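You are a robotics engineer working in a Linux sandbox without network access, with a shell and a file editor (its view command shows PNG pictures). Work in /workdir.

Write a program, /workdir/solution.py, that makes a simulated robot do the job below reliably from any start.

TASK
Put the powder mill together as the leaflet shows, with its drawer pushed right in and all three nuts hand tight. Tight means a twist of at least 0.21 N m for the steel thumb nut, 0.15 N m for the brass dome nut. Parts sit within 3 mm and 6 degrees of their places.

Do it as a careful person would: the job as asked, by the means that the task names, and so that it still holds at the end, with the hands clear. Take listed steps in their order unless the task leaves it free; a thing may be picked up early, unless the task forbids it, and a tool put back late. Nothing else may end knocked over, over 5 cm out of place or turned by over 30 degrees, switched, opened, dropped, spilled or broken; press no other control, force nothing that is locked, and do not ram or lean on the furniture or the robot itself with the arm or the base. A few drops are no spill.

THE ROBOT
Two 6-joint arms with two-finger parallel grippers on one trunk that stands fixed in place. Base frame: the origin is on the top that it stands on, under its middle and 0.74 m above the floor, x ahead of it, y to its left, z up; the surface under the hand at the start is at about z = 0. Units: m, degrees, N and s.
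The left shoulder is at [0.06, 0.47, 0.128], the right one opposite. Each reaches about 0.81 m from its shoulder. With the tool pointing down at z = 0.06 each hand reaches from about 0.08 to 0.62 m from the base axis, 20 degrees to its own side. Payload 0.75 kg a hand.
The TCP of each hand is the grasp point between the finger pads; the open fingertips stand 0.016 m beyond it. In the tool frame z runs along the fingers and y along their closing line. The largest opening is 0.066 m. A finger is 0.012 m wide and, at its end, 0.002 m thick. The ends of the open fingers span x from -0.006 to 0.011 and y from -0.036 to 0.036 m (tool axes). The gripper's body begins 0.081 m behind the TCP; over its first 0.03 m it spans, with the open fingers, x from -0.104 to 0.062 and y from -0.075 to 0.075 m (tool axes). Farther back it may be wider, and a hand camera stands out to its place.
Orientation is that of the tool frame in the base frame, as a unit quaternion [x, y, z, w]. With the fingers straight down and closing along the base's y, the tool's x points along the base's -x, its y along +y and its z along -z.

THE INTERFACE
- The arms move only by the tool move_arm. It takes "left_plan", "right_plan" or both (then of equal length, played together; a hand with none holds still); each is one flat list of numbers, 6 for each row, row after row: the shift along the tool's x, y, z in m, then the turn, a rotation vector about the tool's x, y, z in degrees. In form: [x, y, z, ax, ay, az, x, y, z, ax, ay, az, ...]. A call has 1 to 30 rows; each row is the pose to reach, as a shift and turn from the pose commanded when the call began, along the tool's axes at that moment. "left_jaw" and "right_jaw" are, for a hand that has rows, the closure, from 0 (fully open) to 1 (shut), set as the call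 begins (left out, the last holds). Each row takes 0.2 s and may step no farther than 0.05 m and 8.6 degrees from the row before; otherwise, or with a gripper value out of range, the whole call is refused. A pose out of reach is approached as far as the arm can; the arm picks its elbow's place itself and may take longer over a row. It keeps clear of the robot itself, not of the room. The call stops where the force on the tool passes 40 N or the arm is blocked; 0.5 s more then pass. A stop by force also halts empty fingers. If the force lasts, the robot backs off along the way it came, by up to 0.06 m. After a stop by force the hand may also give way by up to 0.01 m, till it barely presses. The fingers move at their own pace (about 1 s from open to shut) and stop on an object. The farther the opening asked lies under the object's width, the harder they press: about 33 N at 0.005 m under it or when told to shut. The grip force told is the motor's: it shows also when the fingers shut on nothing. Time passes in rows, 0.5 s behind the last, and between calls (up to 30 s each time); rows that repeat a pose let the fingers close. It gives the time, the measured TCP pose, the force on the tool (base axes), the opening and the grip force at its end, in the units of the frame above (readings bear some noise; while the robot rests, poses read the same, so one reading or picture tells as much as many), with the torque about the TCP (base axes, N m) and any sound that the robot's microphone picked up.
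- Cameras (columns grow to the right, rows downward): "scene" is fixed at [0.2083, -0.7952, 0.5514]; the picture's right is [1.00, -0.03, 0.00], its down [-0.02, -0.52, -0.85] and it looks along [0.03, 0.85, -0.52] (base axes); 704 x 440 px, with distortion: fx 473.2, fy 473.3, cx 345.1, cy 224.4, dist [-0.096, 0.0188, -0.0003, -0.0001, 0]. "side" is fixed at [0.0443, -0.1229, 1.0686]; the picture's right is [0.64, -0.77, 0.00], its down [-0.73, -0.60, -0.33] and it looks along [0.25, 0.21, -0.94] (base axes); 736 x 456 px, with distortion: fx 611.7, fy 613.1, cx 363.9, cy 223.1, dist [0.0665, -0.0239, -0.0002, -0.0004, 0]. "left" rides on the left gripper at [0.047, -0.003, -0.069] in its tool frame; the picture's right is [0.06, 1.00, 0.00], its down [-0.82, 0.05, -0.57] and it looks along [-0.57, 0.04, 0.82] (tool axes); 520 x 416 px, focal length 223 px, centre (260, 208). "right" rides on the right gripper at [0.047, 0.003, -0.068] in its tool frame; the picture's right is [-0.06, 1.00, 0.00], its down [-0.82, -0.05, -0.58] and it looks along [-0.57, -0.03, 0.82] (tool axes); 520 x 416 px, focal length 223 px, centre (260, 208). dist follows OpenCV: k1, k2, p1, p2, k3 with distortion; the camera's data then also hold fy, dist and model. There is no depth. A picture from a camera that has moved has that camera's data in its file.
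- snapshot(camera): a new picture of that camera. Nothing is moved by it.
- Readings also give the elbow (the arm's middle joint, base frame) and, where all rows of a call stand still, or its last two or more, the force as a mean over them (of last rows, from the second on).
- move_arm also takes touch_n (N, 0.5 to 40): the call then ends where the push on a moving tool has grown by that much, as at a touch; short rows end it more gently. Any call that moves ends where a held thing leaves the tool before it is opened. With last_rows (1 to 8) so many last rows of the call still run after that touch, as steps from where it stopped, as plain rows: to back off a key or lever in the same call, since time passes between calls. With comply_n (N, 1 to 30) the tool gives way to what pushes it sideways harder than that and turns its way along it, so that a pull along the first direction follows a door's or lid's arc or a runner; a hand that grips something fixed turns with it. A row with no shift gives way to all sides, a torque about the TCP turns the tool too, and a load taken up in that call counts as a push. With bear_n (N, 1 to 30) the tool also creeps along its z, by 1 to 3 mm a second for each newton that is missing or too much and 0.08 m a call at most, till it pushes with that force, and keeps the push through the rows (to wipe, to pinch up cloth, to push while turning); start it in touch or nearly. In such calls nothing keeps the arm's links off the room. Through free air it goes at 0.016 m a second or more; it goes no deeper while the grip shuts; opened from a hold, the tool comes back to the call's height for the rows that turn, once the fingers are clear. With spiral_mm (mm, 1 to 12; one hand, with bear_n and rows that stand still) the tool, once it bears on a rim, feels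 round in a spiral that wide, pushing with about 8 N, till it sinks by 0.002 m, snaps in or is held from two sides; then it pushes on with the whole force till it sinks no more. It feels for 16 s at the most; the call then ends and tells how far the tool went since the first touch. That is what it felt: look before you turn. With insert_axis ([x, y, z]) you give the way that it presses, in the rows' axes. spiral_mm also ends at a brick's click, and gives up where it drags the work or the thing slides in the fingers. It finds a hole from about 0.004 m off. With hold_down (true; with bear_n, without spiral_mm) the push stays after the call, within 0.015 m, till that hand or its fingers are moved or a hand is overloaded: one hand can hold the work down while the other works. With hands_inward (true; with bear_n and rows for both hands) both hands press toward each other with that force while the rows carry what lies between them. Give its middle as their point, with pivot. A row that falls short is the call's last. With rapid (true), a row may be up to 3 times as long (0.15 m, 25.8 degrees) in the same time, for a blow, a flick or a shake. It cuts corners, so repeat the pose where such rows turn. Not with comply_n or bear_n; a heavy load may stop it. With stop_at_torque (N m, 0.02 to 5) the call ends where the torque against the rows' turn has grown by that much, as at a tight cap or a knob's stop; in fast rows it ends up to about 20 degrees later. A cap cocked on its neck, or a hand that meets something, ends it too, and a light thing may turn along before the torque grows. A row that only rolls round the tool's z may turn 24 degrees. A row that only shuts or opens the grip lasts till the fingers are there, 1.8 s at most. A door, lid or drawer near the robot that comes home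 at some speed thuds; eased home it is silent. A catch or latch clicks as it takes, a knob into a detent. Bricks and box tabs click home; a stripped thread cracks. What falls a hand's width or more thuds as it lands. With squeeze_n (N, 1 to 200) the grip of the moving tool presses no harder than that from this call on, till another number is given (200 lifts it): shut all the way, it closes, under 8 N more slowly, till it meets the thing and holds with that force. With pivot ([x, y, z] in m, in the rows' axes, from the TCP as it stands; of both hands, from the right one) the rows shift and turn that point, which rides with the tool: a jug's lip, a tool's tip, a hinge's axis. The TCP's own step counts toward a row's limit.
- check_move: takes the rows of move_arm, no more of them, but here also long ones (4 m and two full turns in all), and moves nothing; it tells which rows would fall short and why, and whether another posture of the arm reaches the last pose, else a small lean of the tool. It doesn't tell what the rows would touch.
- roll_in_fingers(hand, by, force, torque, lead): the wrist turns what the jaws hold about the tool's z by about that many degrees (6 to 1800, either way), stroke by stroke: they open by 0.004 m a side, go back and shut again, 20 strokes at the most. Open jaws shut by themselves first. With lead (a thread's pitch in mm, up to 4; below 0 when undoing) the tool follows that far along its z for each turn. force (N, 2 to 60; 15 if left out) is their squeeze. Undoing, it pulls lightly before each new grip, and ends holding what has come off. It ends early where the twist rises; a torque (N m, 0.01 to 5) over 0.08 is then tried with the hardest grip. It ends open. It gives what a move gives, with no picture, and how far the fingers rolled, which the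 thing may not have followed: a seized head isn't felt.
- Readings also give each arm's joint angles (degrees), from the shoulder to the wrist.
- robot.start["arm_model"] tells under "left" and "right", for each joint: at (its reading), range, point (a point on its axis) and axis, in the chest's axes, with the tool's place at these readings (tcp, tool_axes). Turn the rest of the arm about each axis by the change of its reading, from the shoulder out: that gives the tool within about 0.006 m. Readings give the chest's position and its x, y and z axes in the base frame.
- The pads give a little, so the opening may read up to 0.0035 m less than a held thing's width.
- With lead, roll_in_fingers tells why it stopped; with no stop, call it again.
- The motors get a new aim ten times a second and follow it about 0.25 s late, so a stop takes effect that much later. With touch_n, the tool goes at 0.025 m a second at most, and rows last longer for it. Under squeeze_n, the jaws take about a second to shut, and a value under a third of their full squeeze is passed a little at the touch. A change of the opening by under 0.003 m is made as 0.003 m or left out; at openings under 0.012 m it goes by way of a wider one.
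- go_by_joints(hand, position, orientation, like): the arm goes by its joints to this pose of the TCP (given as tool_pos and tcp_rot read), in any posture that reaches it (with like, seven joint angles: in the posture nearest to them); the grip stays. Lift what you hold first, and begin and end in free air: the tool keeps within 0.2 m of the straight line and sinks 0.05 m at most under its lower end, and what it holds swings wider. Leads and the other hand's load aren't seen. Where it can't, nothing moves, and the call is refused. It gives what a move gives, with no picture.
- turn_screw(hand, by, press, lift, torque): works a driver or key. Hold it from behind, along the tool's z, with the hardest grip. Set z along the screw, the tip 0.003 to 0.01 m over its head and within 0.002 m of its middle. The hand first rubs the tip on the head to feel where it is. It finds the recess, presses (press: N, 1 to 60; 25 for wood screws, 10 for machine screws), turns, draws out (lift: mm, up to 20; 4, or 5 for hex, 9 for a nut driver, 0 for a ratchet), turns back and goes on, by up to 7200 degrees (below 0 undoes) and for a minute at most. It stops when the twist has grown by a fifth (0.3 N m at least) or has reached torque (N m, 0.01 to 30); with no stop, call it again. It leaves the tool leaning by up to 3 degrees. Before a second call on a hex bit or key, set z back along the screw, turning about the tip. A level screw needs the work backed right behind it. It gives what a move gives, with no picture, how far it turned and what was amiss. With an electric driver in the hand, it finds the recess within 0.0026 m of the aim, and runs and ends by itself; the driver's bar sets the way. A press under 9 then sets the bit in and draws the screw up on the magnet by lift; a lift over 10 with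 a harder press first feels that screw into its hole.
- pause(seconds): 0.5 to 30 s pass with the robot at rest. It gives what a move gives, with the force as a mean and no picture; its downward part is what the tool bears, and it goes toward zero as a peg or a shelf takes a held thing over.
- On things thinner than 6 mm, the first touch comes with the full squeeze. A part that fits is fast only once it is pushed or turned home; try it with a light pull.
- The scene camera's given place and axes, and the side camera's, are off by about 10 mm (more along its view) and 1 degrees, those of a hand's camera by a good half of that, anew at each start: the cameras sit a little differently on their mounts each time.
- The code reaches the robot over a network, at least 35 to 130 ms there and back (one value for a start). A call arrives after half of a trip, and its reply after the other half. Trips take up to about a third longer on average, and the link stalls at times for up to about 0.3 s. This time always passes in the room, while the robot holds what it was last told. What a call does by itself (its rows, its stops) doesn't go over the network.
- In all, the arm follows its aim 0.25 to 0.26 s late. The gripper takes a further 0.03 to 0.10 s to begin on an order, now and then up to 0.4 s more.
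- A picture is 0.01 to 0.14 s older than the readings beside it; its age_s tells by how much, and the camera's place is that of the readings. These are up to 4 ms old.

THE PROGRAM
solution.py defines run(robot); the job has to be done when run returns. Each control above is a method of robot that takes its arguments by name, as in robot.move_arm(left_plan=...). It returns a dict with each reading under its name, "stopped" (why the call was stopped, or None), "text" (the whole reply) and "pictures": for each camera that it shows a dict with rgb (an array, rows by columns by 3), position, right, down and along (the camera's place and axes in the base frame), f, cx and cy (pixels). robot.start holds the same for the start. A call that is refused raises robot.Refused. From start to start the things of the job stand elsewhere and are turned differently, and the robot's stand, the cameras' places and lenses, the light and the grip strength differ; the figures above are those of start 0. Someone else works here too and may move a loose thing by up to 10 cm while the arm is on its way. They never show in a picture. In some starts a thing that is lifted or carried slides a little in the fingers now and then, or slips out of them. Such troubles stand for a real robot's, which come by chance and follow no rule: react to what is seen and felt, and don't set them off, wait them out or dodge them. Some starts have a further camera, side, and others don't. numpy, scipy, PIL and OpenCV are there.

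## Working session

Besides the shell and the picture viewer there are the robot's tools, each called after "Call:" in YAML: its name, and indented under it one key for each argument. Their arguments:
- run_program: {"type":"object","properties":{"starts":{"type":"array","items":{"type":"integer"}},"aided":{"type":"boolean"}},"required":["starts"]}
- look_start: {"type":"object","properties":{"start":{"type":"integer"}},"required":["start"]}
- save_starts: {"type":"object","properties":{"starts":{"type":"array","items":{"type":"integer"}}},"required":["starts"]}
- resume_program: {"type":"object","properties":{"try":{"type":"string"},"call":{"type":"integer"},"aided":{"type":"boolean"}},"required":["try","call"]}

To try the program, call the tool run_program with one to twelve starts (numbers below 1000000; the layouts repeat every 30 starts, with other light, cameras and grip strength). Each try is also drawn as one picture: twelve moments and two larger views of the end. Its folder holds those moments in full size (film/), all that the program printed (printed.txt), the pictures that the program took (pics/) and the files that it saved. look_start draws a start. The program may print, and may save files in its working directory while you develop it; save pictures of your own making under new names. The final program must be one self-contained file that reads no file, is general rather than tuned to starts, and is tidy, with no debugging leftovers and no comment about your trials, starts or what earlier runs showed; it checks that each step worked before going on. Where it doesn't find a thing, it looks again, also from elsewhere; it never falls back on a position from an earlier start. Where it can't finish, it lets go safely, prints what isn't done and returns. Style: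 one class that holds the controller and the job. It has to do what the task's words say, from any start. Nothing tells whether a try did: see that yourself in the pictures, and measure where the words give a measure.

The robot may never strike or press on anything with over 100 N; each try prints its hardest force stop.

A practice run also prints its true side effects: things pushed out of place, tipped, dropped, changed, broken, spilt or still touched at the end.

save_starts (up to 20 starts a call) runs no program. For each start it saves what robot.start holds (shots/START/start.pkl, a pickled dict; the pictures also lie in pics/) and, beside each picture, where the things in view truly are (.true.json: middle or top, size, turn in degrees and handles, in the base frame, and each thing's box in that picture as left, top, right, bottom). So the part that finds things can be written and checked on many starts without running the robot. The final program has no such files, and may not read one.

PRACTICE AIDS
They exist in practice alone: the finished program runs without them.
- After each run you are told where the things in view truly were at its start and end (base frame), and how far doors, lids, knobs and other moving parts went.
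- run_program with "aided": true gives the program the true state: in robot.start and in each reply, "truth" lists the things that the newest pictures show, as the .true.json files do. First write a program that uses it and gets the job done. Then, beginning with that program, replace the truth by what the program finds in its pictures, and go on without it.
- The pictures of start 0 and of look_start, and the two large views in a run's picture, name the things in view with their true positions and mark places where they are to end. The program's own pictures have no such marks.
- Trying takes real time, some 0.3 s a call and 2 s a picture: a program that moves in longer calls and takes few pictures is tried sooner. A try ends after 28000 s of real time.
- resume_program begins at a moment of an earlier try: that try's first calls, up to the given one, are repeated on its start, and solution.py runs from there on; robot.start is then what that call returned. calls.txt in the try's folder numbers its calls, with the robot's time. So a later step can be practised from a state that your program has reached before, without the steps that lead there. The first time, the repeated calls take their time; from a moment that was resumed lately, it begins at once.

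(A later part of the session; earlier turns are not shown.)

```bash
cd /workdir; cat src/36_parts.py src/37_find.py src/40_state.py
```

```text
# ---------------------------------------------------------------------------- the parts

ANY_TURN = range(0, 360, 15)
HEX_TURNS = range(0, 360, 60)
LEANS = (0, 10, -10, 20, -20, 30, -30, 40, -40, 50, -50, 60, -60)


def pinch(point, width, floor, cost=0, flips=(0, 180), leans=LEANS):
    """A way to hold a part.

    point lies between the pads, width is the thickness there and floor the least height of the
    fingertips, in mm of the part's frame. cost counts against it in planning; flips and leans
    are the turns of the hand about the vertical and about its closing line that suit it.
    """
    return Record(point=np.array(point) * MM, width=width * MM, floor=floor * MM, cost=cost,
                  flips=flips, leans=leans)


def handling(turns, level, entries, *pinches, thread=0):
    """How a part is put in.

    turns leave it looking the same, and level is the height of its seat in the mill. entries
    are the heights over the seat at which it meets something, and thread is the way that it
    is screwed down, all in mm.
    """
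    return Record(turns=turns, level=level * MM, entries=np.array(entries) * MM, pinches=pinches,
                  thread=thread * MM)


def round_pinches(height, width, floor):
    """A round part is held by its middle, or a little aside where room is tight."""
    return pinch((0, 0, height), width, floor), pinch((2.5, 0, height), width, floor + 1, cost=3)


HANDLING = {
    'drawer': handling((0,), 7.7, (0,), pinch((-20, 0, 24), 55.4, 12),
                       pinch((-34, 0, 24), 55.4, 12, cost=2), pinch((25, 0, 24), 55.4, 12, cost=2)),
    'ring burr': handling(ANY_TURN, 62, (22, 8), *round_pinches(16, 45, 10)),
    'spindle': handling(HEX_TURNS, 50, (36, 12), pinch((0, 0, 119), 10, 100)),
    'hopper': handling(ANY_TURN, 70, (122, 51, 14), pinch((0, 41.4, 46), 3.2, 39)),
    'bridge bar': handling((0, 180), 130, (61, 47, 27), pinch((0, 0, 6), 22, 2),
                           pinch((28, 0, 6), 22, 2, cost=4), pinch((58, 0, 6), 22, 2, cost=7)),
    'thumb nut': handling(ANY_TURN, 142, (15,), *round_pinches(7, 27.6, 2), thread=7),
    'collar': handling(ANY_TURN, 142, (49, 35), *round_pinches(10, 24, 3)),
    'crank': handling((0,), 160, (31, 18), pinch((2, 0, 7), 24.5, 2), pinch((35, 0, 6), 21, 2, cost=3),
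                      pinch((75.3, 0, 31), 22, 22, cost=5, flips=range(0, 360, 20))),
    'dome nut': handling(ANY_TURN, 178, (13,), *round_pinches(7, 25, 2), thread=7),
}
KNOB = pinch((-59, 0, 18.8), 17.4, 5, leans=(22, -22, 30, -30))
LOOSE_PARTS = ('drawer', 'ring burr', 'hopper', 'bridge bar', 'thumb nut 1', 'thumb nut 2', 'collar',
               'crank', 'dome nut')
DRAWER_NOSE = shift(x=43.6 * MM)
DRAWER_OUT, DRAWER_ENTERED, DRAWER_STARTED, DRAWER_HOME = np.array([-107, -88, -68, -8]) * MM
CRANK_POINTS = 210
CRANK_STOP = shift(x=0.072, z=0.186) @ turn('y', -98)
NUDGES = [np.eye(4)] * 2 + [turn('z', angle) @ shift(x=radius * MM) @ turn('z', -angle)
                            for radius in (1.3, 2.6) for angle in (0, 180, 60, 240, 120, 300)]
TWISTS = [turn('z', angle) for angle in (0, 0, 6, -6, 12, -12, 18, -18, 24, -24, 30)]
STROKE = 160

# pads is the height of the grip on a nut, step the turn between two readings of the twist; the
# twists that are aimed at and that are enough leave a margin over what the task asks.
NUTS = {'thumb nut': Record(pads=10 * MM, pitch=1.17 * MM, step=5, aim=0.32, enough=0.235),
        'dome nut': Record(pads=6 * MM, pitch=1.1 * MM, step=9, aim=0.24, enough=0.18)}


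def kind_of(name):
    return name.rstrip(' 12')


def grasp_pose(hold, flip, lean):
    """The pose of the TCP in a part's frame, with the tool leaning about its closing line."""
    grasp = shift(*hold.point) @ turn('z', flip) @ turn('y', lean) @ DOWN @ inverse(PAD)
    lowest = apply(grasp, finger_hull(0, 1, (0, 20)))[:, 2].min()
    return shift(z=max(0, hold.floor - lowest)) @ grasp


def gape(hold):
    """The opening with which the fingers come down round a part."""
    return min(OPENING, hold.width + 15 * MM)


def ajar(hold):
    """The opening with which the fingers let go."""
    return min(OPENING, hold.width + 9 * MM)



# ---------------------------------------------------------------------------- finding things

def look_of(level, turns, *tints):
    """How a thing looks from above.

    level is the height of its clearest outline, in mm, and turns are the ways it may point. The
    tints tell by how much its first solids are lighter, redder and yellower than the bench.
    """
    return Record(level=level * MM, turns=turns, tints=np.float32(tints))


BRASS, STEEL = (-0.5, 0.24, 0.68), (0.15, 0.03, 0.01)
WALNUT, BEECH = (-0.35, 0.31, 0.22), (-0.25, 0.24, 0.35)
LOOKS = {
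    'mill': look_of(61.8, range(-24, 25, 4), WALNUT, WALNUT),
    'leaflet': look_of(0, range(-27, 28, 2), (0.35, 0.06, 0.08)),
    'stand': look_of(20, range(-45, 45, 5), BEECH),
    'drawer': look_of(33, range(0, 360, 5), BEECH, (-0.45, 0.2, 0.5)),
    'ring burr': look_of(22, (0,), STEEL),
    'hopper': look_of(54, (0,), BRASS),
    'bridge bar': look_of(12, range(0, 180, 3), (-0.4, -0.25, 0.18)),
    'thumb nut': look_of(14, (0,), STEEL),
    'collar': look_of(18, (0,), (0.25, 0.07, 0.09)),
    'crank': look_of(10, range(0, 360, 4), (-0.4, 0.6, 0.07), (-0.4, 0.6, 0.07)),
    'dome nut': look_of(12, (0,), BRASS),
}
TO_TINT = np.float32([[1 / 3, 1, 0], [1 / 3, -1, 1], [1 / 3, 0, -1]])
WORK_AREA = np.s_[80:420, 50:790]


def overhead(picture, level):
    """A picture laid on the bench map at a height: its edges, its tint and each cell's weight."""
    lens = np.diag([picture.focal, picture.focal, 1.0])
    lens[:2, 2] = picture.centre
    x, y = MAP_CORNER + CELL / 2
    warp = lens @ inverse(picture.camera)[:3] @ [[0, CELL, x], [CELL, 0, y], [0, 0, level], [0, 0, 1]]
    rays = np.dstack([*np.indices(picture.free.shape)[::-1], np.ones(picture.free.shape)]) @ inverse(lens).T
    steep = np.maximum(-rays @ picture.camera[2, :3] / np.linalg.norm(rays, axis=2), 0)
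    height = max(picture.camera[2, 3] - level, 0.1)
    light = cv2.GaussianBlur(picture.light, (0, 0), 0.3 * CELL * picture.focal / height)
    laid, weight = (cv2.warpPerspective(image, warp, MAP_SIZE[::-1], flags=cv2.WARP_INVERSE_MAP | cv2.INTER_LINEAR)
                    for image in (np.sqrt(light), np.float32(picture.free * steep ** 4 * 0.3 / height)))
    tint = cv2.transform(cv2.log(laid + 8), TO_TINT.T)
    bench = tint[WORK_AREA][weight[WORK_AREA] > 0.1]
    return direction_field(laid), tint - (np.median(bench[::5], axis=0) if len(bench) else 0), weight


def likeness(tint, wanted):
    """How near the tints of a map are to the wanted one, from 0 to 1."""
    scale = np.float32([0.6, 0.06, 0.06]) + np.float32([0, 0.3, 0.3]) * np.abs(wanted)
    return np.exp(-0.5 * np.square(tint - wanted) @ scale ** -2)


def template_mean(layer, points, values):
    """For each cell: the mean of a map at these offsets, each taken times its value."""
    index = (points[:, :2] / CELL).round().astype(int)
    half = np.abs(index).max()
    kernel = np.zeros((2 * half + 1,) * 2, np.float32)
    np.add.at(kernel, tuple((index + half).T), values / len(points))
    return cv2.filter2D(layer, -1, kernel, borderType=cv2.BORDER_CONSTANT)


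def match_map(kind, pictures):
    """For each cell of the bench map: how well a kind of thing fits there, and at which turn."""
    look, body = LOOKS[kind], SHAPES[kind]
    layers, total = 0, 0.15
    for picture in pictures:
        field, tint, weight = overhead(picture, look.level)
        layers = layers + weight * np.stack([*cv2.split(field), *(likeness(tint, t) for t in look.tints)])
        total = total + weight
    layers = layers / total
    outline = (np.abs(body.points[:, 2] - look.level) < 0.5 * MM) & (np.abs(body.strides[:, 2]) < 0.01 * MM)
    faces = [np.unique((np.vstack(solid.skin) * [1, 1, 0]).round(3), axis=0) for solid in body.solids]
    best, turns = np.zeros(MAP_SIZE), np.zeros(MAP_SIZE)
    for angle in look.turns:
        spin = turn('z', angle)
        along = apply(spin, body.strides[outline])[:, :2]
        wanted = doubled(along / np.linalg.norm(along, axis=1, keepdims=True) * [1, -1])
        edges = sum(template_mean(layers[k], apply(spin, body.points[outline]), wanted[:, k]) for k in (0, 1))
        colour = np.mean([template_mean(layer, apply(spin, face), 1) for layer, face in zip(layers[2:], faces)], 0)
        score = (edges + 0.2) * np.sqrt(np.maximum(colour, 0))
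        turns[score > best] = angle
        best = np.maximum(best, score)
    return best, turns


def best_matches(score, turns, count, apart):
    """The poses and scores of the best few places of a match map within the work area."""
    left = np.zeros(MAP_SIZE)
    left[WORK_AREA] = score[WORK_AREA]
    for _ in range(count):
        cell = np.unravel_index(left.argmax(), MAP_SIZE)
        yield shift(*(MAP_CORNER + CELL * (np.array(cell) + 0.5))) @ turn('z', turns[cell]), left[cell]
        cv2.circle(left, (int(cell[1]), int(cell[0])), int(apart / CELL), 0, -1)


def verify(kind, pose, doubt, pictures, random):
    """How well a shape's edges agree with the best views of a place, and the pose they suggest."""
    views = [(picture, inverse(picture.camera) @ pose) for picture in pictures]
    views = [(picture, seen, *visible_edges(picture, SHAPES[kind], seen)) for picture, seen in views]
    total, score, step = 10.0, 0.0, np.zeros(6)
    for picture, seen, points, normals in sorted(views, key=lambda view: -len(view[2]))[:4]:
        if len(points) >= 12:
            best = search_pose(picture, seen, doubt, points, normals, random)
            total += len(points)
            score += len(points) * edge_agreement(picture, picture.field, seen, best[None], points, normals)[0]
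            step += len(points) * best
    return score / total, pose @ twist(step / total)


def knob_first(pose, pictures):
    """A drawer's pose or its reverse, whichever has the yellower spot where the knob belongs."""
    poses = pose, pose @ turn('z', 180)
    ends = cells(np.array([apply(each, KNOB.point) for each in poses]))
    views = (overhead(picture, KNOB.point[2]) for picture in pictures)
    yellow, total = np.sum([(tint[ends][:, 2] * weight[ends], weight[ends]) for _, tint, weight in views], 0)
    return poses[np.argmax(yellow / (total + 0.02))]


def candidates(kind, count, pictures, random):
    """The likeliest poses of a kind of thing, each with a score, by its look and its edges."""
    size = np.ptp(SHAPES[kind].skin, axis=0).max()
    error = max(2.5, 0.02 * size / MM)
    doubt = spread(error, error, 0, 0, 0, 2.5 * (len(LOOKS[kind].turns) > 1))
    for pose, match in best_matches(*match_map(kind, pictures), count, max(0.02, size / 4)):
        agreement, pose = verify(kind, pose, doubt, pictures, random)
        yield match * agreement ** 2, knob_first(pose, pictures) if kind == 'drawer' else pose


def clutter_map(pictures, known):
    """The height of whatever doesn't look like the bench and lies outside the known cells.

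    Nothing is taken to stand lower than 0.05 m, and broad things as rising steeply beyond that.
    """
    odd, total = 0, 0.03
    for picture in pictures:
        _, tint, weight = overhead(picture, 0.01)
        odd, total = odd + weight * (1 - likeness(tint / 1.6, np.zeros(3))), total + weight
    found = np.uint8((odd / total > 0.22) & ~known)
    found[:cells(np.array([0.1, 0]))[0]] = 0
    found = cv2.morphologyEx(found, cv2.MORPH_OPEN, disc(6 * MM))
    found = cv2.morphologyEx(found, cv2.MORPH_CLOSE, disc(12 * MM))
    depth = cv2.distanceTransform(found, cv2.DIST_L2, 3) * CELL
    return found * np.clip(2.7 * depth, 0.05, 0.24)

# ---------------------------------------------------------------------------- the job

ARM_DOUBT = block_diag(spread(1.5, 1.5, 2, 0.3, 0.3, 0.3), np.diag([1.5, 1.5, 1.5, 2.5, 2, 1.5]) ** 2)
SLACK_DOUBT = np.diag([0.1, 0.12, 0.12, 0.2, 0.2, 0.2]) ** 2
MOUNT_DOUBT = spread(4.5, 4.5, 9, 0.5, 0.5, 0.5)
FIT_DOUBT = spread(0.15, 0.15, 0.2, 0.1, 0.1, 0.1)
FIXED = np.zeros((6, 6))
VIEWS = ((0.27, 0.1, 90, 0), (0.37, 0.2, 90, 0), (0.32, 0.3, 0, 8), (0.24, 0.22, -35, 0),
         (0.16, 0.2, 0, 0), (0.28, 0.45, 80, 0))


class MillAssembly:
    """The controller and the job."""

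    def __init__(self, robot):
        self.robot = robot
        self.random = np.random.default_rng(0)
        self.state = np.zeros(0)
        self.cov = np.zeros((0, 0))
        self.things = {}
        self.clutter = np.zeros(MAP_SIZE, np.float32)
        self.arms = [Record(name=name, side=side, parent=None, anchor=None, load=None,
                            slot=self.new_slot(block_diag(ARM_DOUBT, SLACK_DOUBT)),
                            sag=np.zeros(6), play=JOINT_PLAY)
                     for name, side in SIDES.items()]
        self.read(robot.start)
        for arm in self.arms:
            arm.aim = arm.fitted_at = arm.joints
            mount = (inverse(arm_links(arm.side, arm.joints)[2])
                     @ camera_pose(robot.start['pictures'][arm.name]))
            arm.camera = Record(parent=arm, anchor=mount, slot=self.new_slot(MOUNT_DOUBT))
        self.add_thing('trunk', 'trunk', np.eye(4))

    # ------------------------------------------------------------------ what is where

    def new_slot(self, covariance):
        start = len(self.state)
        self.state = np.r_[self.state, np.zeros(len(covariance))]
        self.cov = block_diag(self.cov, covariance)
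        return np.arange(start, len(self.state))

    def add_thing(self, name, kind, pose, doubt=FIXED):
        thing = self.things.get(name) or Record(name=name, kind=kind, shape=SHAPES[kind],
                                                slot=self.new_slot(FIXED))
        self.things[name] = thing
        self.attach(thing, None, pose, doubt)
        return thing

    def attach(self, thing, parent, pose, doubt=FIXED):
        """Forgets where a thing was: it is now at this pose, and moves with that parent."""
        thing.parent = parent
        thing.anchor = pose if parent is None else inverse(self.pose(parent)) @ pose
        self.state[thing.slot] = 0
        self.cov[thing.slot, :] = self.cov[:, thing.slot] = 0
        self.cov[np.ix_(thing.slot, thing.slot)] = doubt

    def tool(self, arm, joints, state=None):
        """Where the TCP truly is at these joint readings."""
        base, offset, slack = (self.state if state is None else state)[arm.slot].reshape(3, 6)
        foot = shoulder(arm.side)
        return (shift(*foot) @ twist(base) @ shift(*-foot)
                @ arm_links(arm.side, joints + offset + slack)[2])

    def joints_for(self, arm, tool):
        """The joint readings at which the TCP truly is at this pose."""
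        base, offset, slack = self.state[arm.slot].reshape(3, 6)
        foot = shoulder(arm.side)
        return arm_joints(arm.side, shift(*foot) @ inverse(twist(base)) @ shift(*-foot) @ tool) - offset - slack

    def pose(self, item, picture=None, state=None):
        """The pose of a hand, a camera or a thing, now or when a picture was taken."""
        state = self.state if state is None else state
        if item.anchor is None:
            return self.tool(item, picture.joints[item.name] if picture else item.joints, state)
        local = item.anchor @ twist(state[item.slot])
        return local if item.parent is None else self.pose(item.parent, picture, state) @ local

    def in_view(self, thing, picture, state):
        """A thing's pose in the camera, and how its twist changes with the state."""
        def seen(values):
            return (inverse(self.pose(picture.arm.camera, picture, values))
                    @ self.pose(thing, picture, values))

        pose, slopes = seen(state), np.zeros((6, len(state)))
        back, chains = inverse(pose), [set(), set()]
        for chain, item in zip(chains, (thing, picture.arm.camera)):
            while item is not None:
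                chain.update(item.slot)
                item = item.parent
        for k in chains[0] ^ chains[1]:
            nudged = state.copy()
            nudged[k] += 1e-5
            change = (back @ seen(nudged)) / 1e-5
            slopes[:, k] = *change[:3, 3], *np.degrees([change[2, 1], change[0, 2], change[1, 0]])
        return pose, slopes

    def scene(self, picture, without):
        """The shapes and poses, in the camera's frame, of all things but one."""
        to_camera = inverse(self.pose(picture.arm.camera, picture))
        return [(thing.shape, to_camera @ self.pose(thing, picture))
                for thing in self.things.values() if thing is not without]

    def fit(self, thing, picture, moved):
        """Lays the edges of a thing, which may have moved by a covariance, on a picture.

        Returns the state that this suggests, and how well the edges then agree.
        """
        others, state, cov = self.scene(picture, thing), self.state, self.cov.copy()
        cov[np.ix_(thing.slot, thing.slot)] += moved
        pose, slopes = self.in_view(thing, picture, state)
        points, normals = visible_edges(picture, thing.shape, pose, others)
        if len(points) < 12:
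            return Record(agreement=-1)
        guess = pose @ twist(search_pose(picture, pose, slopes @ cov @ slopes.T + FIT_DOUBT,
                                         points, normals, self.random))
        for reach in (3, 2.5, 2, 1.5):
            points, normals = visible_edges(picture, thing.shape, guess, others)
            if len(points) < 12:
                return Record(agreement=-1)
            information, pull = edge_evidence(picture, guess, points, normals, reach)
            pose, slopes = self.in_view(thing, picture, state)
            miss = untwist(inverse(guess) @ pose) + slopes @ (self.state - state)
            link = cov @ slopes.T
            doubt = slopes @ link + FIT_DOUBT
            blend = inverse(np.eye(6) + information @ doubt)
            push = blend @ (pull - information @ miss)
            state = self.state + link @ push
            guess = guess @ twist(miss + doubt @ push)
        agreement = edge_agreement(picture, picture.field, guess, np.zeros((1, 6)), points, normals)[0]
        surprise = np.sqrt(push @ doubt @ push)
        cov -= link @ blend @ information @ link.T
        return Record(state=state, cov=(cov + cov.T) / 2, agreement=agreement * (surprise < 6))

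    def find(self, thing, picture, least=0.3, moved=FIXED, scales=(1,)):
        """Corrects the state by a thing's edges in a picture. Returns whether they were found.

        Each wider scale of how the thing has moved is believed only if it fits clearly better.
        """
        best = None
        for rank, scale in enumerate(scales):
            fit = self.fit(thing, picture, scale ** 2 * moved)
            if fit.agreement - 0.1 * rank > least:
                best, least = fit, fit.agreement - 0.1 * rank
            if least > 0.65:
                break
        if best:
            self.state, self.cov = best.state, best.cov
        return best is not None

    def snapshot(self, arm):
        return self.robot.snapshot(camera=arm.name)['pictures'][arm.name]

    def as_picture(self, arm, shot):
        picture = develop(shot)
        picture.arm, picture.width = arm, arm.width
        picture.joints = {each.name: each.joints for each in self.arms}
        picture.joints[arm.name] = arm_joints(arm.side, camera_pose(shot) @ inverse(arm.camera.anchor))
        return picture

    def mask_fingers(self, picture):
        camera = picture.arm.camera
        to_camera = inverse(camera.anchor @ twist(self.state[camera.slot]))
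        for side in (1, -1):
            root = finger_hull(picture.width, side, (54, 72))
            for hull in (np.vstack([finger_hull(picture.width, side, (0, 72)), [-0.04, side * picture.width / 2, -0.09]]),
                         np.vstack([root, root + [0, 0.1 * side, 0], [-0.04, 0.15 * side, -0.09]])):
                pixels = project(picture, apply(to_camera, hull)).round().astype(np.int32)
                cv2.fillConvexPoly(picture.free, cv2.convexHull(pixels), 0)
        picture.free = cv2.erode(picture.free, np.ones((5, 5), np.uint8))

    def calibrate_mount(self, picture):
        """Finds the camera's place on the gripper from the fingers in its picture."""
        arm = picture.arm
        fingers = Record(name='fingers', shape=finger_edges(picture.width), parent=arm,
                         anchor=np.eye(4), slot=self.new_slot(FIXED))
        return any(self.find(fingers, picture, 0.6) for _ in range(3))

    def age_slack(self, picture):
        """What was learnt of the slack in the joints fades as the arm moves on."""
        arm = picture.arm
        kept = np.exp(-np.abs(picture.joints[arm.name] - arm.fitted_at).sum() / 80 - 0.02)
        arm.fitted_at, slot = picture.joints[arm.name], arm.slot[12:]
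        self.state[slot] *= kept
        self.cov[slot, :] *= kept
        self.cov[:, slot] *= kept
        self.cov[np.ix_(slot, slot)] += (1 - kept ** 2) * SLACK_DOUBT

    def look(self, arm):
        """A new picture from a hand's camera, already used to locate that hand by the mill."""
        picture = self.as_picture(arm, self.snapshot(arm))
        self.mask_fingers(picture)
        self.age_slack(picture)
        if 'mill' in self.things:
            self.find(self.things['mill'], picture)
        picture.camera = self.pose(arm.camera, picture)
        return picture
```

```bash
cd /workdir; cat src/50_motion.py src/60_plan.py src/65_survey.py
```

```text
    # ------------------------------------------------------------------ moving

    def read(self, reply):
        for arm in self.arms:
            tool = shift(*reply[arm.name + '_tool_pos'])
            tool[:3, :3] = Rotation.from_quat(reply[arm.name + '_tcp_rot']).as_matrix()
            arm.joints = arm_joints(arm.side, tool)
            arm.width = reply[arm.name + '_gripper_width']
        return reply

    def send(self, arm, aims, width=None):
        """Plays joint aims as rows of move_arm."""
        aims = subdivide(arm.side, [arm.aim, *aims], 0.048, 8.3)[1:]
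        jaw = {} if width is None else {arm.name + '_jaw': float(np.clip(1 - width / OPENING, 0, 1))}
        for start in range(0, len(aims), 30):
            batch = aims[start:start + 30]
            back = inverse(arm_links(arm.side, arm.aim)[2])
            rows = np.ravel([untwist(back @ arm_links(arm.side, aim)[2]) for aim in batch])
            reply = self.read(self.robot.move_arm(**{arm.name + '_plan': rows.tolist()}, **jaw))
            arm.aim = batch[-1]
            if arm.load and arm.width < 0.6 * arm.grip:
                raise Mishap(f'the {self.let_go(arm).name} slipped out of the fingers')
            if reply['stopped'] or any('reach' in key for key in reply):
                raise Mishap(f'the {arm.name} arm fell short: {reply["stopped"] or "out of reach"}')

    def drive(self, arm, path, width=None, free=True):
        """Goes through joint waypoints, aiming past each by the lag that friction causes.

        In free air, that lag is learnt from where the arm comes to rest.
        """
        start = last = arm.joints
        lag, way, aims = arm.aim - start, np.zeros(6), []
        for goal in subdivide(arm.side, [start, *path], 0.04, 7.5)[1:]:
            moving = np.abs(goal - last) > 0.06
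            way = np.where(moving, np.sign(goal - last), way)
            lag = np.where(moving, arm.sag + way * arm.play, lag)
            last = np.where(moving, goal, last)
            aims.append(last + lag)
        self.send(arm, aims, width)
        if free:
            short = (last - arm.joints) * (way != 0)
            arm.sag = arm.sag + 0.35 * short
            arm.play = np.clip(arm.play + 0.25 * short * way * (np.abs(last - start) > 0.7), 0.05, 2.5)

    def straight(self, arm, start, end, stride):
        """Joint waypoints along the straight line between two poses of the tool."""
        step = untwist(inverse(start) @ end)
        count = int(max(np.linalg.norm(step[:3]) / stride, np.linalg.norm(step[3:]) / 5)) + 1
        return [self.joints_for(arm, start @ twist(step * (k + 1) / count)) for k in range(count)]

    def slide(self, arm, goal, stride=0.012, **options):
        """Moves the tool in a straight line, as far as the arm reaches."""
        path = list(itertools.takewhile(lambda joints: joints[2] > 15,
                                        self.straight(arm, self.pose(arm), goal, stride)))
        if path:
            self.drive(arm, path, **options)

    def creep(self, arm, goal, point, **options):
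        """Takes a point of the tool's frame to its place in a pose.

        A short way is gone with the elbow still, as its friction would spoil the aim.
        """
        here = apply(self.pose(arm), point)
        way = apply(goal, point) - here
        slopes = FINE_JOINTS * np.transpose([apply(self.tool(arm, arm.joints + step), point) - here
                                             for step in np.eye(6)])
        joints = arm.joints + FINE_JOINTS * (slopes.T @ inverse(slopes @ slopes.T + np.eye(3) * (0.4 * MM) ** 2) @ way)
        if np.linalg.norm(untwist(inverse(goal) @ self.tool(arm, joints))[3:]) < 2:
            self.drive(arm, np.linspace(arm.joints, joints, 2 + int(np.linalg.norm(way) / 0.003))[1:], **options)
        else:
            self.slide(arm, goal, 3 * MM, **options)

    def settle(self, arm, goal, tolerance=1 * MM, point=np.zeros(3), stride=0.012):
        """Slides to a pose, and creeps until a point of the tool's frame is near enough its place."""
        if gap(self.pose(arm), goal) > 5 * MM:
            self.slide(arm, goal, stride)
        for _ in range(4):
            error = apply(goal, point) - apply(self.pose(arm), point)
            if np.linalg.norm(error * [1, 1, 0.45]) < tolerance:
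                break
            self.creep(arm, shift(z=-error[2] * (abs(error[2]) < 1.5 * tolerance)) @ goal, point)

    def set_jaws(self, arm, width):
        """Opens or shuts the fingers, with the joints relaxed so that they don't creep on."""
        self.send(arm, [arm.joints + arm.sag], width)

    def roll(self, arm, degrees, step=23.0, rest=0, **options):
        """Turns the hand about its own axis, clockwise as seen from above. Returns the reply."""
        count = int(abs(degrees) / step) + 1
        rows = np.outer(np.minimum(np.arange(1, count + rest + 1) / count, 1), [0, 0, 0, 0, 0, degrees])
        reply = self.read(self.robot.move_arm(**{arm.name + '_plan': rows.ravel().tolist()}, **options))
        arm.aim = arm.aim - arm.side * degrees * np.eye(6)[5]
        if reply['stopped']:
            self.regain_aim(arm)
        return reply

    def regain_aim(self, arm):
        """Sets the commanded pose anew after calls that have moved it by themselves."""
        aim = arm.joints + arm.sag
        tool = arm_links(arm.side, aim)[2]
        self.read(self.robot.go_by_joints(
            hand=arm.name, position=tool[:3, 3].tolist(), like=np.insert(aim, 2, 0).tolist(),
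            orientation=Rotation.from_matrix(tool[:3, :3]).as_quat().tolist()))
        arm.aim = aim

    # ------------------------------------------------------------------ planning

    def other(self, arm):
        return self.arms[arm is self.arms[0]]

    def relief(self, without=None, hand=None):
        """The height map of all that stands on the bench, and of a hand above it."""
        clouds = [apply(self.pose(thing), thing.shape.skin) for thing in self.things.values()
                  if thing is not without and not any(arm.load is thing for arm in self.arms)]
        if hand:
            clouds.append(apply(self.pose(hand), gripper_points(hand.width)))
        points, relief = np.vstack(clouds), self.clutter.copy()
        np.maximum.at(relief, cells(points), points[:, 2].astype(np.float32))
        return relief

    def held(self, arm):
        """The pose of the load in the tool's frame."""
        return arm.load.anchor @ twist(self.state[arm.load.slot])

    def stations(self, arm, joints):
        """Joint waypoints above and around a pose, drawn toward the shoulder where need be."""
        moves = [shift(z=z) for z in (0.02, 0.05, 0.09, 0.14, 0.2, 0.27)]
        moves += [turn('z', angle) @ shift(x=x, z=z) @ turn('z', -angle)
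                  for angle in range(0, 360, 45) for x, z in ((0.05, 0.005), (0.11, 0.02), (0.08, 0.1))]
        for move in moves:
            tool = move @ arm_links(arm.side, joints)[2]
            for _ in range(30):
                if arm_joints(arm.side, tool)[2] > 26:
                    break
                tool[:2, 3] += 0.015 * (shoulder(arm.side) - tool[:3, 3])[:2]
            if in_range(arm_joints(arm.side, tool)):
                yield arm_joints(arm.side, tool)

    def route(self, arm, goal, width):
        """The shortest joint path to a goal that keeps the hand and its load off everything."""
        reliefs = grown(self.relief(hand=self.other(arm)))
        points = np.vstack([gripper_points(width), finger_points(arm.width)])
        if arm.load:
            points = np.vstack([points, apply(self.held(arm), arm.load.shape.skin[::7])])
        ends = [self.tool(arm, joints) for joints in (arm.joints, goal)]

        def free(joints, widest):
            tool = self.tool(arm, joints)
            margin = min(widest, *(0.3 * gap(tool, end) for end in ends))
            if margin < 1.5 * MARGINS[0]:
                return True
            moved = apply(tool, points)
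            relief = reliefs[np.searchsorted(MARGINS, margin, side='right') - 1]
            return np.all(moved[:, 2] - margin > relief[cells(moved)])

        stations = [*self.stations(arm, arm.joints), *self.stations(arm, goal)]
        for widest in MARGINS[:0:-1]:
            nodes = np.array([arm.joints, goal, *(joints for joints in stations if free(joints, widest))])
            tools = [self.tool(arm, joints) for joints in nodes]
            length = np.array([[gap(a, b) for a in tools] for b in tools]) + 0.03
            length += MM * np.abs(nodes[:, None] - nodes).max(2)
            checked = set()
            for _ in range(250):
                before = dijkstra(length, indices=0, return_predecessors=True)[1]
                if before[1] < 0:
                    break
                path = [1]
                while path[0] != 0:
                    path.insert(0, before[path[0]])
                for a, b in set(zip(path, path[1:])) - checked:
                    steps = np.linspace(nodes[a], nodes[b], int(length[a, b] / 0.012) + 2)
                    if not all(free(joints, widest) for joints in self.random.permutation(steps)):
                        length[a, b] = length[b, a] = 0
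                        break
                    checked.add((a, b))
                else:
                    return np.repeat(nodes[path[1:]], 2, axis=0)[:-1]
        raise Mishap(f'the {arm.name} arm has no free way')

    def travel(self, arm, tool, width=None, alone=True):
        """Takes the tool to a pose over whatever is in the way; the other arm makes room."""
        if alone and abs(self.other(arm).joints[0]) > 8:
            self.park(self.other(arm))
        self.drive(arm, self.route(arm, self.joints_for(arm, tool), width or arm.width), width)

    def park(self, arm):
        rest = arm_joints(arm.side, shift(0.3, arm.side * SHOULDER[1], 0.28) @ DOWN)
        self.drive(arm, self.route(arm, rest, arm.width))

    def effort(self, arm, tool, lift, reliefs, points):
        """How awkward it is to come down by lift to this pose; infinite where it can't be done."""
        low, high = self.joints_for(arm, tool), self.joints_for(arm, shift(z=lift) @ tool)
        if not (in_range(low) and in_range(high)) or np.abs(high - low).max() > 60:
            return np.inf
        room = clearance(reliefs, apply(tool, points))
        if room == 0:
            return np.inf
        glance = 180 - tilt(tool @ arm.camera.anchor)
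        return (0.016 / room + max(0, 50 - high[2]) / 20 + max(0, glance - 45) / 15
                + max(0, 25 - abs(low[4])) / 10 + abs(low[3]) / 100 + abs(low[5]) / 400)

    def grips(self, holds):
        """All the ways to hold a part by these pinches."""
        return [Record(arm=arm, hold=hold, grasp=grasp_pose(hold, flip, lean), cost=hold.cost + abs(lean) / 20)
                for arm in self.arms for hold in holds for flip in hold.flips for lean in hold.leans]

    def easiest(self, grip, poses, lift, reliefs, opening):
        """The least effort of a grip at any of these poses of the part, and which pose that is."""
        points = gripper_points(opening(grip.hold))
        return min((self.effort(grip.arm, pose @ grip.grasp, lift, reliefs, points), k)
                   for k, pose in enumerate(poses))

    def rate_grips(self, part, seats, lift, holds):
        """The grips, each with its effort of taking the part and of coming down on the best seat."""
        reliefs, grips = grown(self.relief(without=part)), self.grips(holds)
        turns = HANDLING[part.kind].turns
        lying = [self.pose(part) @ turn('z', angle) for angle in turns]
        for grip in grips:
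            grip.take, which = self.easiest(grip, lying, 0.04, reliefs, gape)
            grip.turn = turns[which]
            grip.put, grip.seat = self.easiest(grip, seats, lift, reliefs, ajar) if seats else (0, None)
            grip.put += 2 * grip.hold.cost
        return grips

    def free_spots(self, part, origin):
        """Poses at which a part would stand well apart from everything, the nearest first."""
        relief = self.relief(without=part)
        relief[cells(apply(self.pose(self.things['mill']), DOORWAY))] = 1
        taken, turns = cv2.dilate(relief, disc(0.035)) > 0, HANDLING[part.kind].turns
        spots = [shift(x, y) @ turn('z', angle)
                 for x in np.arange(0.14, 0.47, 0.04) for y in np.arange(-0.44, 0.45, 0.04)
                 for angle in range(0, 360 // len(turns), 30)]
        return sorted((spot for spot in spots if not taken[cells(apply(spot, part.shape.skin[::5]))].any()),
                      key=lambda spot: np.linalg.norm(spot[:3, 3] - origin))

    def plan_relay(self, part, grips, onward=True):
        """The best grip and spot for moving a part on the bench, with the effort of going on."""
        def best_few(effort):
            usable = sorted((grip for grip in grips if effort(grip) < np.inf), key=effort)
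            return [grip for arm in self.arms for grip in [grip for grip in usable if grip.arm is arm][:4]]

        def least(few, effort, poses, opening):
            options = [(effort(grip), *self.easiest(grip, poses, 0.04, reliefs, opening), grip) for grip in few]
            return min(((own + there, k, grip) for own, there, k, grip in options),
                       key=lambda option: option[0], default=(np.inf, 0, None))

        def taking(grip):
            return grip.cost + grip.take

        def putting(grip):
            return grip.cost + grip.put

        reliefs, origin = grown(self.relief(without=part)), self.pose(part)[:3, 3]
        takers, putters, best = best_few(taking), best_few(putting), Record(cost=np.inf)
        if not (takers and putters):
            return best
        floor = min(map(taking, takers)) + 0.8 + onward * (min(map(putting, putters)) + 0.8)
        turns = HANDLING[part.kind].turns
        for spot in self.free_spots(part, origin):
            way = 5 * np.linalg.norm(spot[:3, 3] - origin)
            if floor + way > best.cost:
                break
            poses = [spot @ turn('z', angle) for angle in turns[::1 + len(turns) // 20]]
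            cost, which, grip = least(takers, taking, poses, ajar)
            if onward and cost < best.cost:
                cost += least(putters, putting, poses, gape)[0]
            if cost + way < best.cost:
                best = Record(cost=cost + way, grip=grip, spot=poses[which])
        return best

    # ------------------------------------------------------------------ looking over the bench

    def tour(self):
        """Pictures of the whole bench by both hands, each time from somewhat different places."""
        nudge = shift(*self.random.uniform(-0.02, 0.02, 2)), turn('z', self.random.uniform(-10, 10))
        pictures = []
        for arm in sorted(self.arms, key=lambda arm: -abs(arm.joints[0])):
            for x, y, inward, lean in VIEWS:
                self.travel(arm, nudge[0] @ shift(x, arm.side * y, 0.28) @ nudge[1]
                            @ turn('z', -arm.side * inward) @ turn('y', -lean) @ DOWN, OPENING)
                pictures.append(self.look(arm))
        return pictures

    def cover(self, pictures, things):
        """Blanks things in pictures, so that a search doesn't mistake them for something else."""
        for picture, thing in itertools.product(pictures, things):
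            pose = inverse(picture.camera) @ self.pose(thing)
            for solid in thing.shape.solids:
                blank(picture.free, picture, apply(pose, np.vstack(solid.skin)[::7]))

    def locate(self, names, pictures):
        """Gives each of these things the place that suits it best. Returns those not seen."""
        kinds, places = [kind_of(name) for name in names], []
        for kind in dict.fromkeys(kinds):
            for score, pose in candidates(kind, kinds.count(kind) + 3, pictures, self.random):
                near = [place for place in places if np.linalg.norm(place.at - pose[:2, 3]) < 0.018]
                if not near:
                    places.append(Record(at=pose[:2, 3], scores={}, poses={}))
                place = near[0] if near else places[-1]
                if score > place.scores.get(kind, 0):
                    place.scores[kind], place.poses[kind] = score, pose
        table = np.array([[place.scores.get(kind, 0) for place in places] for kind in kinds])
        missing = list(names)
        for row, column in zip(*linear_sum_assignment(table, maximize=True)):
            if table[row, column] > 0.08:
                self.add_thing(names[row], kinds[row], places[column].poses[kinds[row]])
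                missing.remove(names[row])
        return missing

    def calibrate(self, pictures):
        """Finds the mill, and from it the errors of both arms."""
        state, cov = self.state.copy(), self.cov.copy()
        for pose, _ in best_matches(*match_map('mill', pictures), 3, 0.02):
            mill = self.add_thing('mill', 'mill', pose, spread(15, 15, 0, 0, 0, 4))
            fitted = []
            for picture in pictures:
                self.age_slack(picture)
                fitted += [picture.arm.name] if self.find(mill, picture, 0.4) else []
            if all(fitted.count(name) >= 3 for name in SIDES):
                break
            self.state, self.cov = state.copy(), cov.copy()
            del self.things['mill']
        else:
            raise Mishap('not seen: the mill')
        for picture in pictures:
            self.age_slack(picture)
            self.find(mill, picture)
            picture.camera = self.pose(picture.arm.camera, picture)

    def spindle_stand(self):
        """The pose of the spindle in its stand."""
        x, y, _ = self.pose(self.things['stand'])[:3, 3]
        return shift(x, y, 7.5 * MM) @ turn('z', heading(self.pose(self.things['mill'])) + 90)

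    def survey(self):
        """Finds the mill, the leaflets, the parts and whatever else stands on the bench."""
        pictures = self.tour()
        if 'mill' not in self.things:
            self.calibrate(pictures)
        for number, (score, pose) in enumerate(candidates('leaflet', 4, pictures, self.random)):
            if score > 0.28:
                self.add_thing(f'leaflet {number}', 'leaflet', pose)
        self.cover(pictures, [thing for thing in self.things.values() if thing.kind in ('trunk', 'mill', 'leaflet')])
        missing = self.locate(['stand', *LOOSE_PARTS], pictures)
        if missing:
            raise Mishap('not seen: ' + ', '.join(missing))
        self.add_thing('spindle', 'spindle', self.spindle_stand())
        self.cover(pictures, self.things.values())
        self.clutter = clutter_map(pictures, cv2.dilate(self.relief(), disc(0.025)) > 0)

    def search(self):
        """Looks over the bench again for the parts that aren't in the mill yet."""
        names = [part.name for part in self.loose_parts()] if 'spindle' in self.things else []
        if names:
            pictures = self.tour()
            self.cover(pictures, [thing for name, thing in self.things.items() if name not in names])
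            self.locate(names, pictures)
```

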